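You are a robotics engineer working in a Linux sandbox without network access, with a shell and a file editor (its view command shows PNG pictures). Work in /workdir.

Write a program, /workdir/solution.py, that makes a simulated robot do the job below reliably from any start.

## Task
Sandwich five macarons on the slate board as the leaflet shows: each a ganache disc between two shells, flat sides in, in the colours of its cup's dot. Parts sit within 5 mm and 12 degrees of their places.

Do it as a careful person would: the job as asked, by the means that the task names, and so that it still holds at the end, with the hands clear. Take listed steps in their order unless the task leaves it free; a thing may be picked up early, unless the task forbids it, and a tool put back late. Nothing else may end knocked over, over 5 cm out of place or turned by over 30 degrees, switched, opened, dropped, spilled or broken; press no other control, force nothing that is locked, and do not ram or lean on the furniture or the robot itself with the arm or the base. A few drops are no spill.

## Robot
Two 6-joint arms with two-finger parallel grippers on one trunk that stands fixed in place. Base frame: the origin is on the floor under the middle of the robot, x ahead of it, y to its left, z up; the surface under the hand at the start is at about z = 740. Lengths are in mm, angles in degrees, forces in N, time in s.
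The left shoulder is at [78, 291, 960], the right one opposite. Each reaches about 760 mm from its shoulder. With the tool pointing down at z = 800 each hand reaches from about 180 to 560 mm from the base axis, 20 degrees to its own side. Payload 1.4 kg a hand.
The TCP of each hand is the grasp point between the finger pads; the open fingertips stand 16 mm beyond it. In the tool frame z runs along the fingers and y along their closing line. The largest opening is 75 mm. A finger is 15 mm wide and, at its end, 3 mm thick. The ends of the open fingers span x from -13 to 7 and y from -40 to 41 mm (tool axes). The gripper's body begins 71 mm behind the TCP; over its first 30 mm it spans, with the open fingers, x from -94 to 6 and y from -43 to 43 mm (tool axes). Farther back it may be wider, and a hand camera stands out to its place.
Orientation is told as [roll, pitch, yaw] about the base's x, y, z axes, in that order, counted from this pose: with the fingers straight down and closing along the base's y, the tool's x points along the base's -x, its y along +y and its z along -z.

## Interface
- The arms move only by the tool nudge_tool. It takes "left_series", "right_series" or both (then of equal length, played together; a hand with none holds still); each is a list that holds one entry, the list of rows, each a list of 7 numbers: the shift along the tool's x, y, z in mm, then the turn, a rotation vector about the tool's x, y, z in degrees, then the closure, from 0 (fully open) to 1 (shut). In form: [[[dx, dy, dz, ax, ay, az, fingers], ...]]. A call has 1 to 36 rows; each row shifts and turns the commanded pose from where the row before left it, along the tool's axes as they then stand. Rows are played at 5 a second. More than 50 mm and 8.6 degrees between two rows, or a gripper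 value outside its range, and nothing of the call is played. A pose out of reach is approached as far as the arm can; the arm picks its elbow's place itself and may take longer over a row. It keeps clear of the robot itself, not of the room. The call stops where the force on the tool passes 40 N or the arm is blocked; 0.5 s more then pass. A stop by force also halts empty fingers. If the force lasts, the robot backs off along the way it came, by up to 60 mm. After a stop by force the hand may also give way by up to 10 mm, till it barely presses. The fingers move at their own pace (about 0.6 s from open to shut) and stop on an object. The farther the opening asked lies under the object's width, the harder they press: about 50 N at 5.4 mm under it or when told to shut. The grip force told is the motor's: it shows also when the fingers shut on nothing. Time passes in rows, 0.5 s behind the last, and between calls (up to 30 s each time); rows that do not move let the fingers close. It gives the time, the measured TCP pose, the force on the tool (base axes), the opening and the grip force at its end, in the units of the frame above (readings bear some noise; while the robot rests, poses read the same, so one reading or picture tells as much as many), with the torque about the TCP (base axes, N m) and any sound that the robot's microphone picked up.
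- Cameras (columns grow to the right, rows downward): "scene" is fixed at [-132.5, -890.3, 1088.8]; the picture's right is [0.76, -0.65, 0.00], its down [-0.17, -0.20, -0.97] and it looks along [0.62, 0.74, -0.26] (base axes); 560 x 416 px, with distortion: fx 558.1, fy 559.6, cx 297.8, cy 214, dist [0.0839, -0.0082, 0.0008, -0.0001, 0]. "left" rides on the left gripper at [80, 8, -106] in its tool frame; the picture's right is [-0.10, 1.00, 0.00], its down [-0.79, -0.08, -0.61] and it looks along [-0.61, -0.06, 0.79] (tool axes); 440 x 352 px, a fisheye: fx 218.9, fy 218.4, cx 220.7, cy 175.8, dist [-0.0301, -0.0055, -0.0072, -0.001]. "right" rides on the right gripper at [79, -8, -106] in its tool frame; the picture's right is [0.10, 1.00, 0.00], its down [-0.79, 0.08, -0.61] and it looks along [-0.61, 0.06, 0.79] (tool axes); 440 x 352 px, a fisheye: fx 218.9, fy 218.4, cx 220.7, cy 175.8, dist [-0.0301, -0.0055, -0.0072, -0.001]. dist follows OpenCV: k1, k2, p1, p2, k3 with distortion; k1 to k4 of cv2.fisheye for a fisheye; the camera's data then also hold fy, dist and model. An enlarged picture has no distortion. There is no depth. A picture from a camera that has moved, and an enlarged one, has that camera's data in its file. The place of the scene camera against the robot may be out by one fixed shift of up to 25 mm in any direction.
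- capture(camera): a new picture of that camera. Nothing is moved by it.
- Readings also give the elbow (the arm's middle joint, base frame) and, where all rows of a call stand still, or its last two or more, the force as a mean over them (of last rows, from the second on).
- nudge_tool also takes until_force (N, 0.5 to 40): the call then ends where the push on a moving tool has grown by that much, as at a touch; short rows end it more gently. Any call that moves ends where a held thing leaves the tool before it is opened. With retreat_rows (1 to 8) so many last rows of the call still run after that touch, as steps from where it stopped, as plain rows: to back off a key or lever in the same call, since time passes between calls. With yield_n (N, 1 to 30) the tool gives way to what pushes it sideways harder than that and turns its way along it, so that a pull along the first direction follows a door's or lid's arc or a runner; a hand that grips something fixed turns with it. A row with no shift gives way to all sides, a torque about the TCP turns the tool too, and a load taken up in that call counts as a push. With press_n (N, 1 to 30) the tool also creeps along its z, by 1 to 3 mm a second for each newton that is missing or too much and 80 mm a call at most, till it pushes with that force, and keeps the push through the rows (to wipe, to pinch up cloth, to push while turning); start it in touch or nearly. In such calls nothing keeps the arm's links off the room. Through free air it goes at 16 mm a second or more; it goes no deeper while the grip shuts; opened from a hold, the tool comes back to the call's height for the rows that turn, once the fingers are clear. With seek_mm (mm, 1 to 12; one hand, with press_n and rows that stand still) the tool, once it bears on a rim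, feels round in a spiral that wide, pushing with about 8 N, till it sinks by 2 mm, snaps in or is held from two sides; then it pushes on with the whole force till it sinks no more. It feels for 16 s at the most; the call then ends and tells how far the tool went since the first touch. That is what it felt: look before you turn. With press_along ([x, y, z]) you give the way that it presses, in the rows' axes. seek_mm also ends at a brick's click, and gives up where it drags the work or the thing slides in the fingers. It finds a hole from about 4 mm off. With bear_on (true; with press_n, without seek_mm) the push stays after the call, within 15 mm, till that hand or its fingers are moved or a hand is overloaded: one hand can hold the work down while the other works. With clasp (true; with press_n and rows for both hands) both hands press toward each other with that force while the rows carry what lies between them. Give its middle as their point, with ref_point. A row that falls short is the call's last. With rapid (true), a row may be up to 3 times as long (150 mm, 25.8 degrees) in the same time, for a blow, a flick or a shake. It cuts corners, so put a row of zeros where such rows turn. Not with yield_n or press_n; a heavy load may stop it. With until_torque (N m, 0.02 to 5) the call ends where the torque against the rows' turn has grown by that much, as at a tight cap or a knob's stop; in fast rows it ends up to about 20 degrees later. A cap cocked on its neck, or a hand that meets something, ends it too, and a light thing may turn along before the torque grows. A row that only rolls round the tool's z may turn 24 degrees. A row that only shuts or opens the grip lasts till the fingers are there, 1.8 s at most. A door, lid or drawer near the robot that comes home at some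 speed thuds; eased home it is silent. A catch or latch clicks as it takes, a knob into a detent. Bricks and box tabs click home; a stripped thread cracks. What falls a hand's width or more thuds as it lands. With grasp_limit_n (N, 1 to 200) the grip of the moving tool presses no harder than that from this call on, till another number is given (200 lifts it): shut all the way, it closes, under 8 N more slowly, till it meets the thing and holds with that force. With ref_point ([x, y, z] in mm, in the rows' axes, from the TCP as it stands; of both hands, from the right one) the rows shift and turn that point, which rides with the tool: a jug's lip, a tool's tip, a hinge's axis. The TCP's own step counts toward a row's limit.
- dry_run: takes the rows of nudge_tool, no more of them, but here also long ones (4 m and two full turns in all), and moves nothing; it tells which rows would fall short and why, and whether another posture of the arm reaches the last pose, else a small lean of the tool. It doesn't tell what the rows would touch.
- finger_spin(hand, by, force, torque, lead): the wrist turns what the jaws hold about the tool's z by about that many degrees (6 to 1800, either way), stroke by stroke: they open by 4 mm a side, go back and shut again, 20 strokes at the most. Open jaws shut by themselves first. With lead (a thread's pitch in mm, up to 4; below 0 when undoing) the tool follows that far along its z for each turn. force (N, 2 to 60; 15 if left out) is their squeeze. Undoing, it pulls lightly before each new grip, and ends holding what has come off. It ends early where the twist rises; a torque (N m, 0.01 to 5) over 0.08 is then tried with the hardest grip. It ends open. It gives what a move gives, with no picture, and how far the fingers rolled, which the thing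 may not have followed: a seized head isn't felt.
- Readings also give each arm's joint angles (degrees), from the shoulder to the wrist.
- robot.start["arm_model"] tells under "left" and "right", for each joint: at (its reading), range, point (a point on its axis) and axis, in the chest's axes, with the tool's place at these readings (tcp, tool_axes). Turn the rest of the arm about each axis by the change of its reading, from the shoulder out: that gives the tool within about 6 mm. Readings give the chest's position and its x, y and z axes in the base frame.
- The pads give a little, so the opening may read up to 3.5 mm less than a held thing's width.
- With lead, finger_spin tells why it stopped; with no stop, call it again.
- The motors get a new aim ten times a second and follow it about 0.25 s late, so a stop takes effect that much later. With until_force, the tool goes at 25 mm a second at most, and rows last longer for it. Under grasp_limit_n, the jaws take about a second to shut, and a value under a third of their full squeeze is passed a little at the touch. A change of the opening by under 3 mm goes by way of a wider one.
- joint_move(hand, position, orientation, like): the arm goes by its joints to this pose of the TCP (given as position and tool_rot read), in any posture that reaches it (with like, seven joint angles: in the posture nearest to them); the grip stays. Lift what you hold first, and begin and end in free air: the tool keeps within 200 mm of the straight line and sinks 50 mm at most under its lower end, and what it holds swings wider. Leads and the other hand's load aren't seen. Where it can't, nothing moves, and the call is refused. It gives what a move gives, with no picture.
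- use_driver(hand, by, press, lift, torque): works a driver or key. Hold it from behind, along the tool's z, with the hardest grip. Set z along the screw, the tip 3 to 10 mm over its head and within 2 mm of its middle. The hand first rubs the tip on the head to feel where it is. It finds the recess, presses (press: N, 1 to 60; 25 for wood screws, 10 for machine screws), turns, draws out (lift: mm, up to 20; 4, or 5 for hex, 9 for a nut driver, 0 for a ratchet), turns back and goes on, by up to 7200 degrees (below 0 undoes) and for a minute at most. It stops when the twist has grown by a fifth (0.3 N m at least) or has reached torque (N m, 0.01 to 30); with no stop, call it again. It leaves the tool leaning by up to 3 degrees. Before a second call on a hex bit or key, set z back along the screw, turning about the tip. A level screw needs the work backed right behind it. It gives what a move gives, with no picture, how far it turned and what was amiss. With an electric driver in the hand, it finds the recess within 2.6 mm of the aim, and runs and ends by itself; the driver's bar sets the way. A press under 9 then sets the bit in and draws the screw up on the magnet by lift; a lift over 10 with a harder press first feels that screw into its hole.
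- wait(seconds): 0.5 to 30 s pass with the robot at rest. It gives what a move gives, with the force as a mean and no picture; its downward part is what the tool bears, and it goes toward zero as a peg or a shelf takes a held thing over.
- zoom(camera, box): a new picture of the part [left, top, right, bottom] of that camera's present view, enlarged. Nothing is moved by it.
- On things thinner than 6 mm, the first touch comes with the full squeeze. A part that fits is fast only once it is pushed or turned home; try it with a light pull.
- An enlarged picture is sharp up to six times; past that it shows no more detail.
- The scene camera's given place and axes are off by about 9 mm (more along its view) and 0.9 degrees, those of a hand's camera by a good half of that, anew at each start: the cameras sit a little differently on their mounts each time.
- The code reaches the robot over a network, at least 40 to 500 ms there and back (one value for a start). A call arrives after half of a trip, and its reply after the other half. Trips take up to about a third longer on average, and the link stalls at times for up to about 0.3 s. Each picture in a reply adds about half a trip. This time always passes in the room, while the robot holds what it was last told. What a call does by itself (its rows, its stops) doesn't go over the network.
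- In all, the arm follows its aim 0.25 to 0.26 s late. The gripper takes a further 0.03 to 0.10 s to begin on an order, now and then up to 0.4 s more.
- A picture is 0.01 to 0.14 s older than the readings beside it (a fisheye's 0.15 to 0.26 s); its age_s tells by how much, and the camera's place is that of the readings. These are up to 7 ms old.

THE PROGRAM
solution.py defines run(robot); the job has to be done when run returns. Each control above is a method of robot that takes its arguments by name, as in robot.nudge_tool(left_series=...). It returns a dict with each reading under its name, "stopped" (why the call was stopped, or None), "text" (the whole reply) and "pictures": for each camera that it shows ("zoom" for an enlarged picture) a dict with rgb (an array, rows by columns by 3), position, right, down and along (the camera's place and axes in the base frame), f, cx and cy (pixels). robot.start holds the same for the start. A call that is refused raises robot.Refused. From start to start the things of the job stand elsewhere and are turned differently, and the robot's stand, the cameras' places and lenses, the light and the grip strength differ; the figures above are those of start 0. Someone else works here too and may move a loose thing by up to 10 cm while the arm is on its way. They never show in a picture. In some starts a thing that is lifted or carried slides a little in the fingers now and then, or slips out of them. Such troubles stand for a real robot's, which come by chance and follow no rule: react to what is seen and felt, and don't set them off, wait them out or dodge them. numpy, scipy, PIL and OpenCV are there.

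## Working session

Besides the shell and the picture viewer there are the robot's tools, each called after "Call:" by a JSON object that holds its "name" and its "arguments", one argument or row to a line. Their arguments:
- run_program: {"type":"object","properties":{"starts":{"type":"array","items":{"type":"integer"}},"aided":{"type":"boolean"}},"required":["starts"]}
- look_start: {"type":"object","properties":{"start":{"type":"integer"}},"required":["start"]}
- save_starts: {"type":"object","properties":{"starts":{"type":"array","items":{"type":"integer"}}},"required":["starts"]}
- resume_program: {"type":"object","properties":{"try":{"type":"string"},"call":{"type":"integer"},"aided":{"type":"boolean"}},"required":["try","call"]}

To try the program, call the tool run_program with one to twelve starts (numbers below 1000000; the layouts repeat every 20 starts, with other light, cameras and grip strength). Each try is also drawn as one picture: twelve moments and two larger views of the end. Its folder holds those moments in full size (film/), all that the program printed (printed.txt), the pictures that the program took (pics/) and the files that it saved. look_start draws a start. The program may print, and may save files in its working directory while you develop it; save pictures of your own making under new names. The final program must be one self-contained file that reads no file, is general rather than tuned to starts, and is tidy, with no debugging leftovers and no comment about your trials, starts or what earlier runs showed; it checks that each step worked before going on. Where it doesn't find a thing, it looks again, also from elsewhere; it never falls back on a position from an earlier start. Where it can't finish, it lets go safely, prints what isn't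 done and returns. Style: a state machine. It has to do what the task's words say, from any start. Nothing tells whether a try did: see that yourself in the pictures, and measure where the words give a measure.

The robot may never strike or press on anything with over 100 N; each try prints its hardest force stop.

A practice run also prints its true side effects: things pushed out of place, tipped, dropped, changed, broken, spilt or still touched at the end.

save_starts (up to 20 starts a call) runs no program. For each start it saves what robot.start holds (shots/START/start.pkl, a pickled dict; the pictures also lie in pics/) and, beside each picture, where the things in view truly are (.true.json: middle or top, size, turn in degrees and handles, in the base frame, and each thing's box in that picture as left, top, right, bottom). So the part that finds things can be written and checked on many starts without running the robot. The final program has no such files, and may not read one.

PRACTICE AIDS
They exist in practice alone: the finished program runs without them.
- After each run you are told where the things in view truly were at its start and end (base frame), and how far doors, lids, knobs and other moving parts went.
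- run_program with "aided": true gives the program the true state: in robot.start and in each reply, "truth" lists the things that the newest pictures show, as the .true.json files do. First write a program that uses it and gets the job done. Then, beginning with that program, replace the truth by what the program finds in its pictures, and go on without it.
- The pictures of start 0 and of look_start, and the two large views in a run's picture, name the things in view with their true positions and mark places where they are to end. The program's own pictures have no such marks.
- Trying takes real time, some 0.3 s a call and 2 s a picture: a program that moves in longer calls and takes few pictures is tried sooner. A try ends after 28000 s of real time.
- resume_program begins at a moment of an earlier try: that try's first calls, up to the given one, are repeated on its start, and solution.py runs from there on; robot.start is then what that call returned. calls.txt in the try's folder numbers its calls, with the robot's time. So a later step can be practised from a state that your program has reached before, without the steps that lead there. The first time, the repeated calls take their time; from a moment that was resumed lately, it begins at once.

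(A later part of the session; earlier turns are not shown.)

View /workdir/v/late0.png

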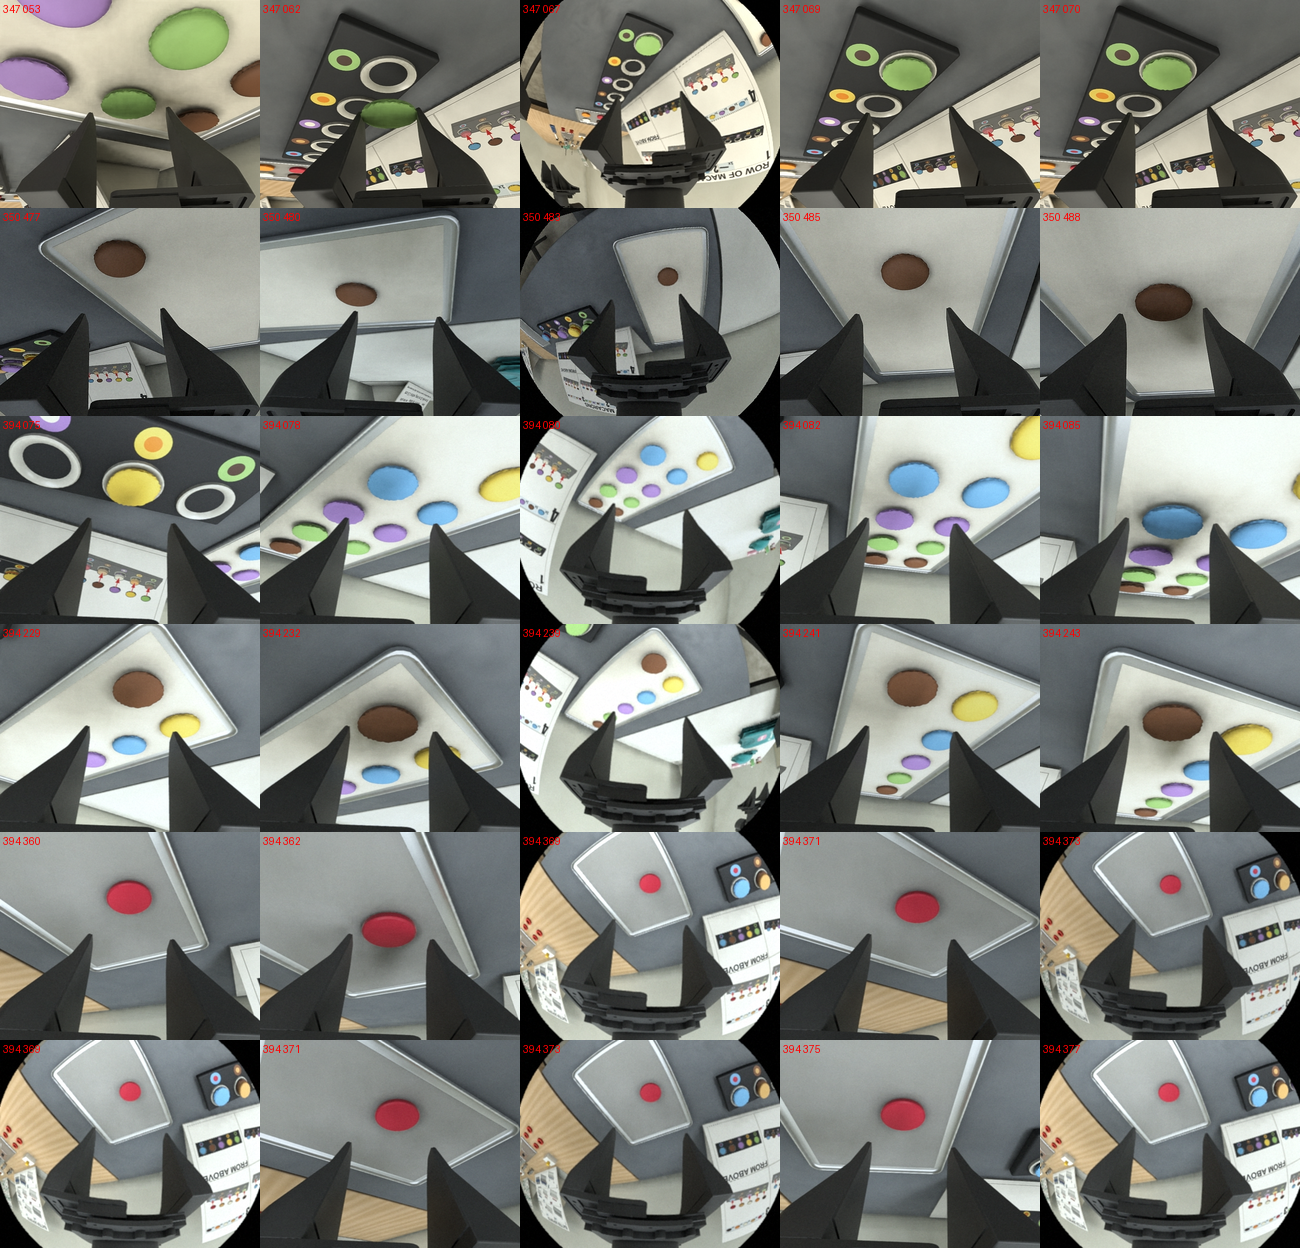

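View /workdir/v/late1.png

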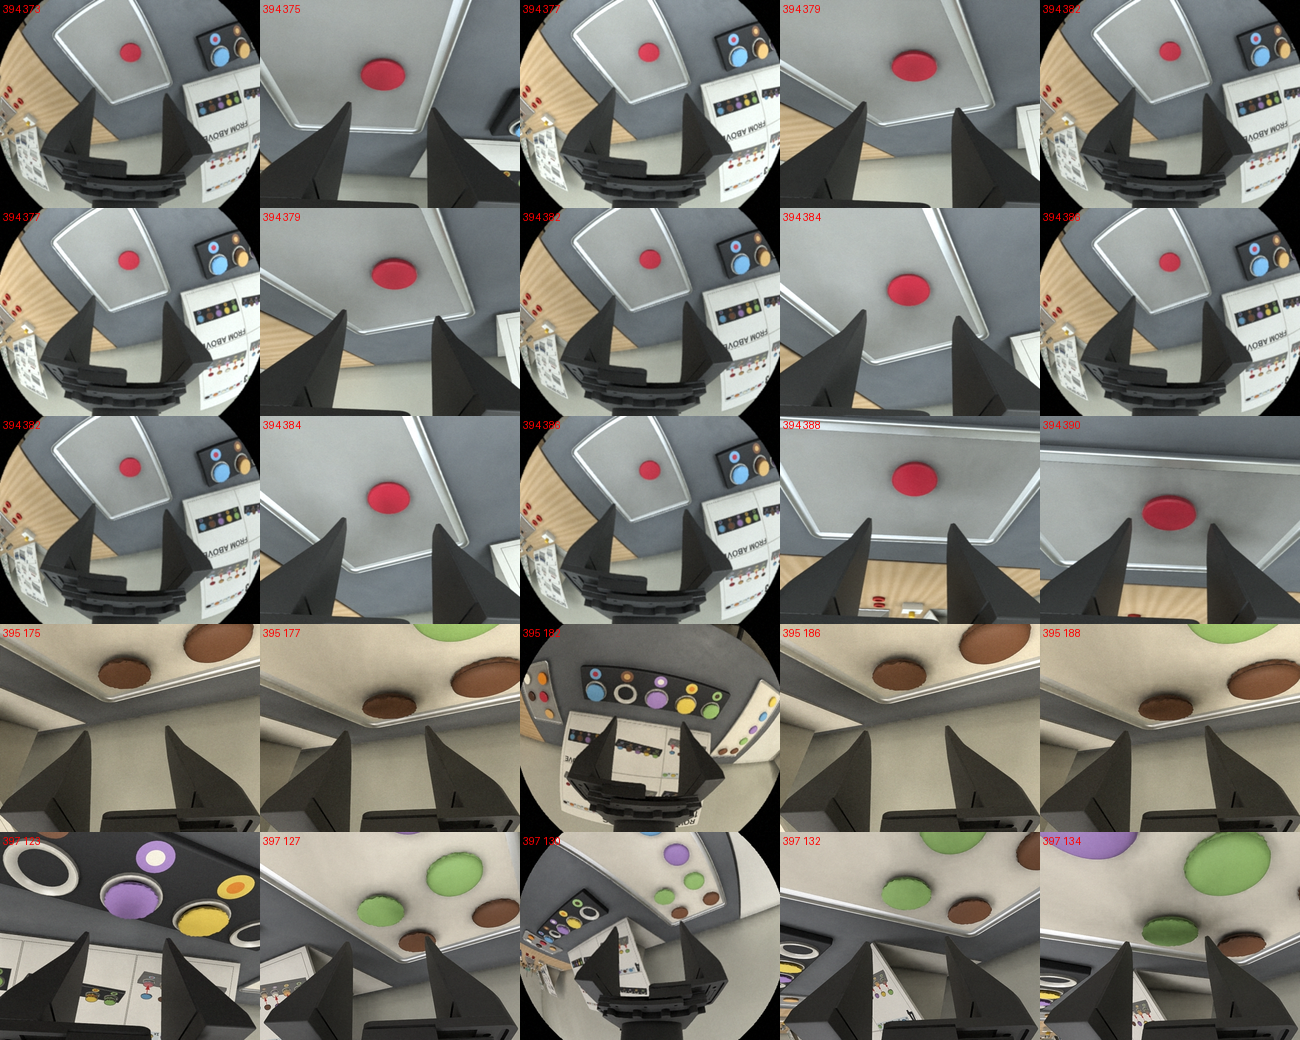

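View /workdir/v/l374_1.png

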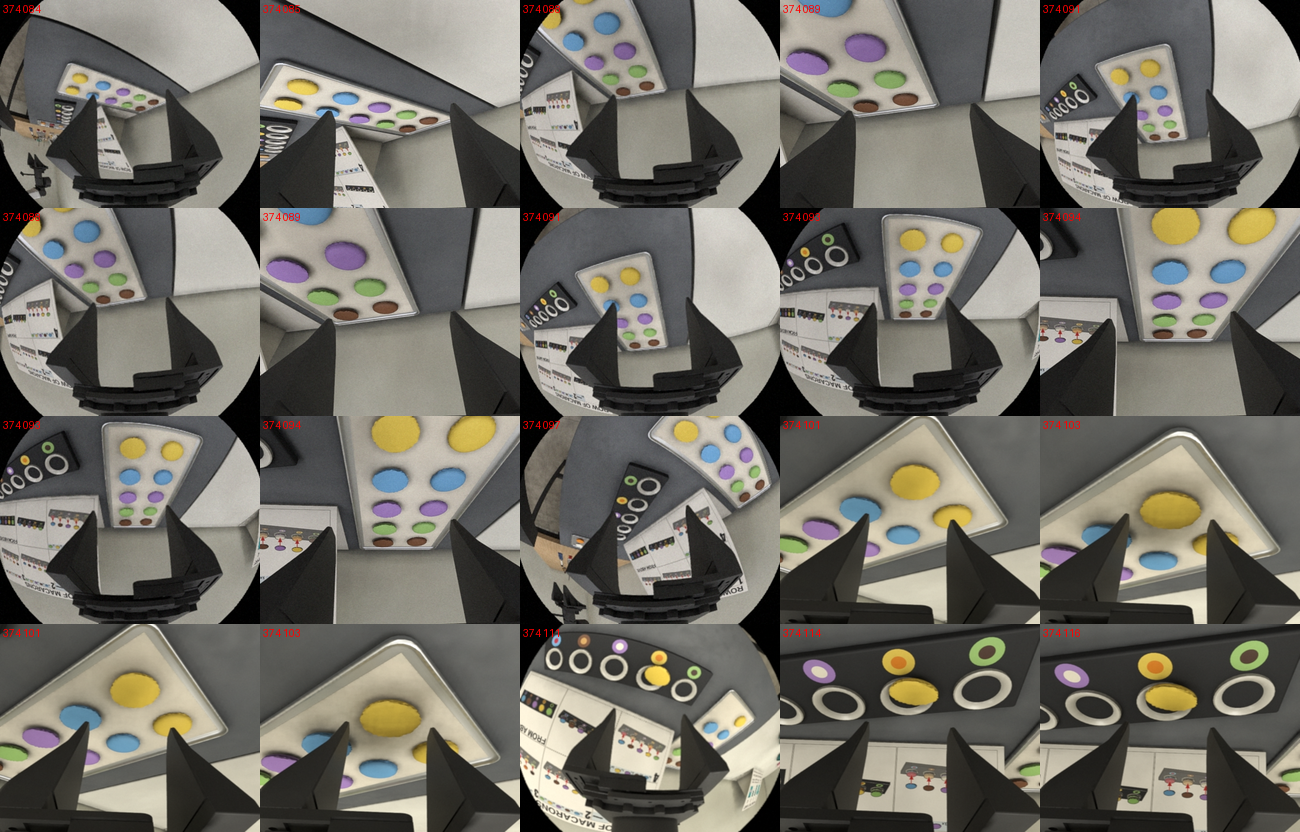

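View /workdir/v/l374_0.png

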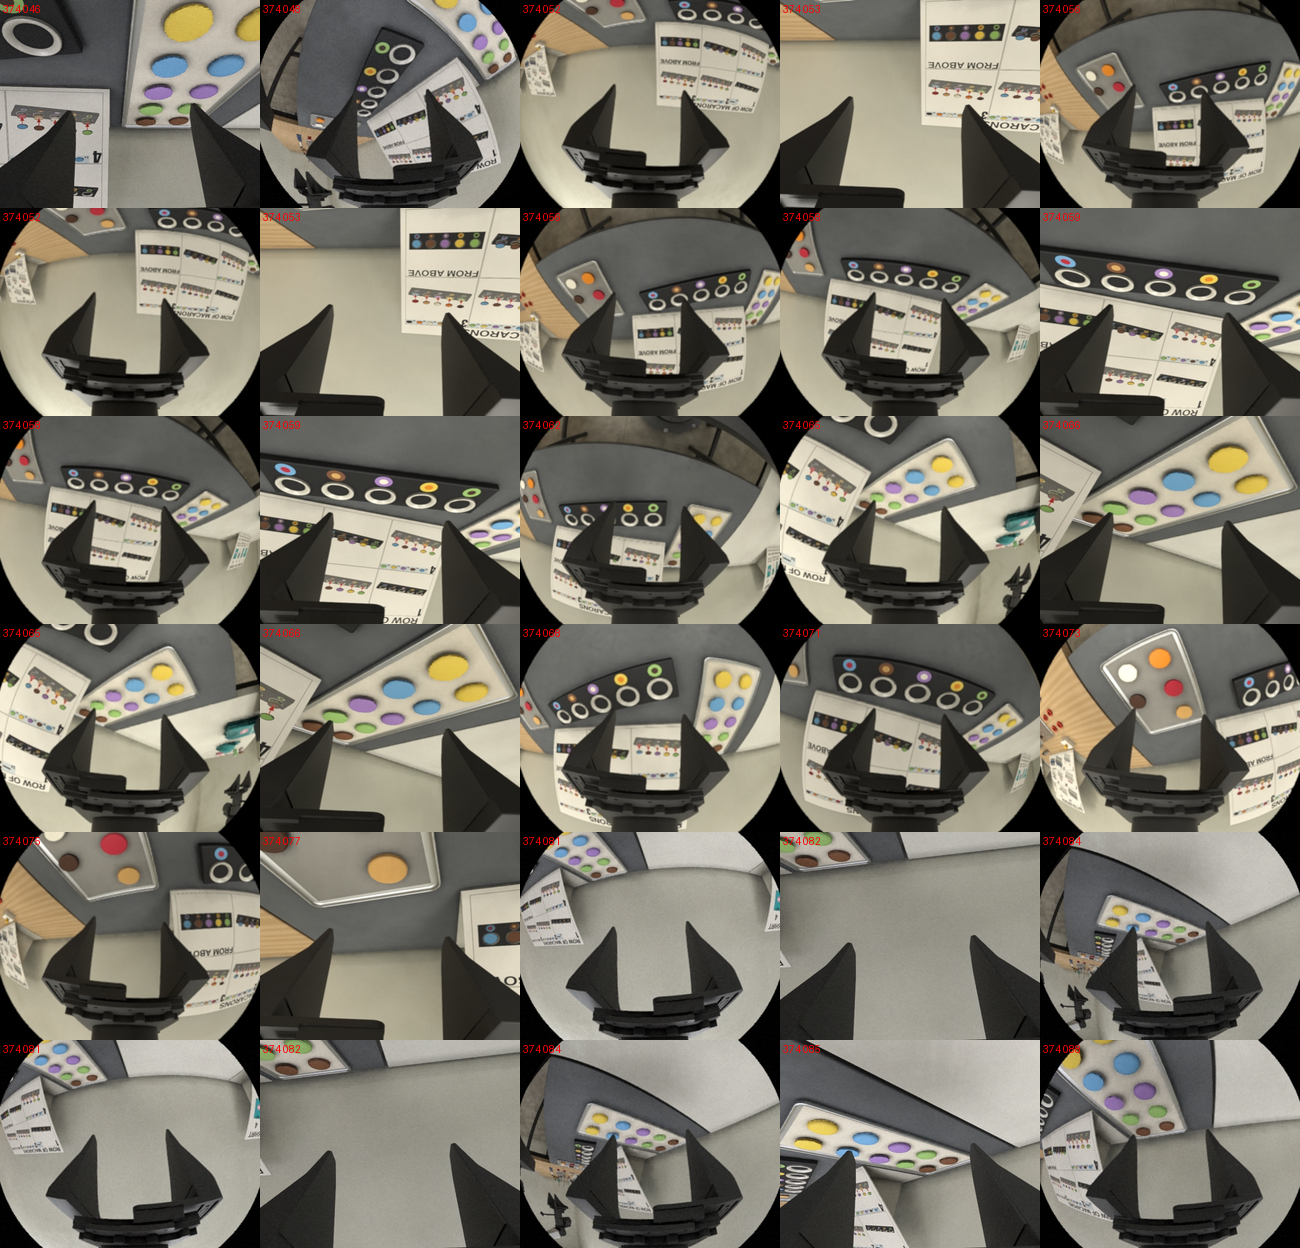

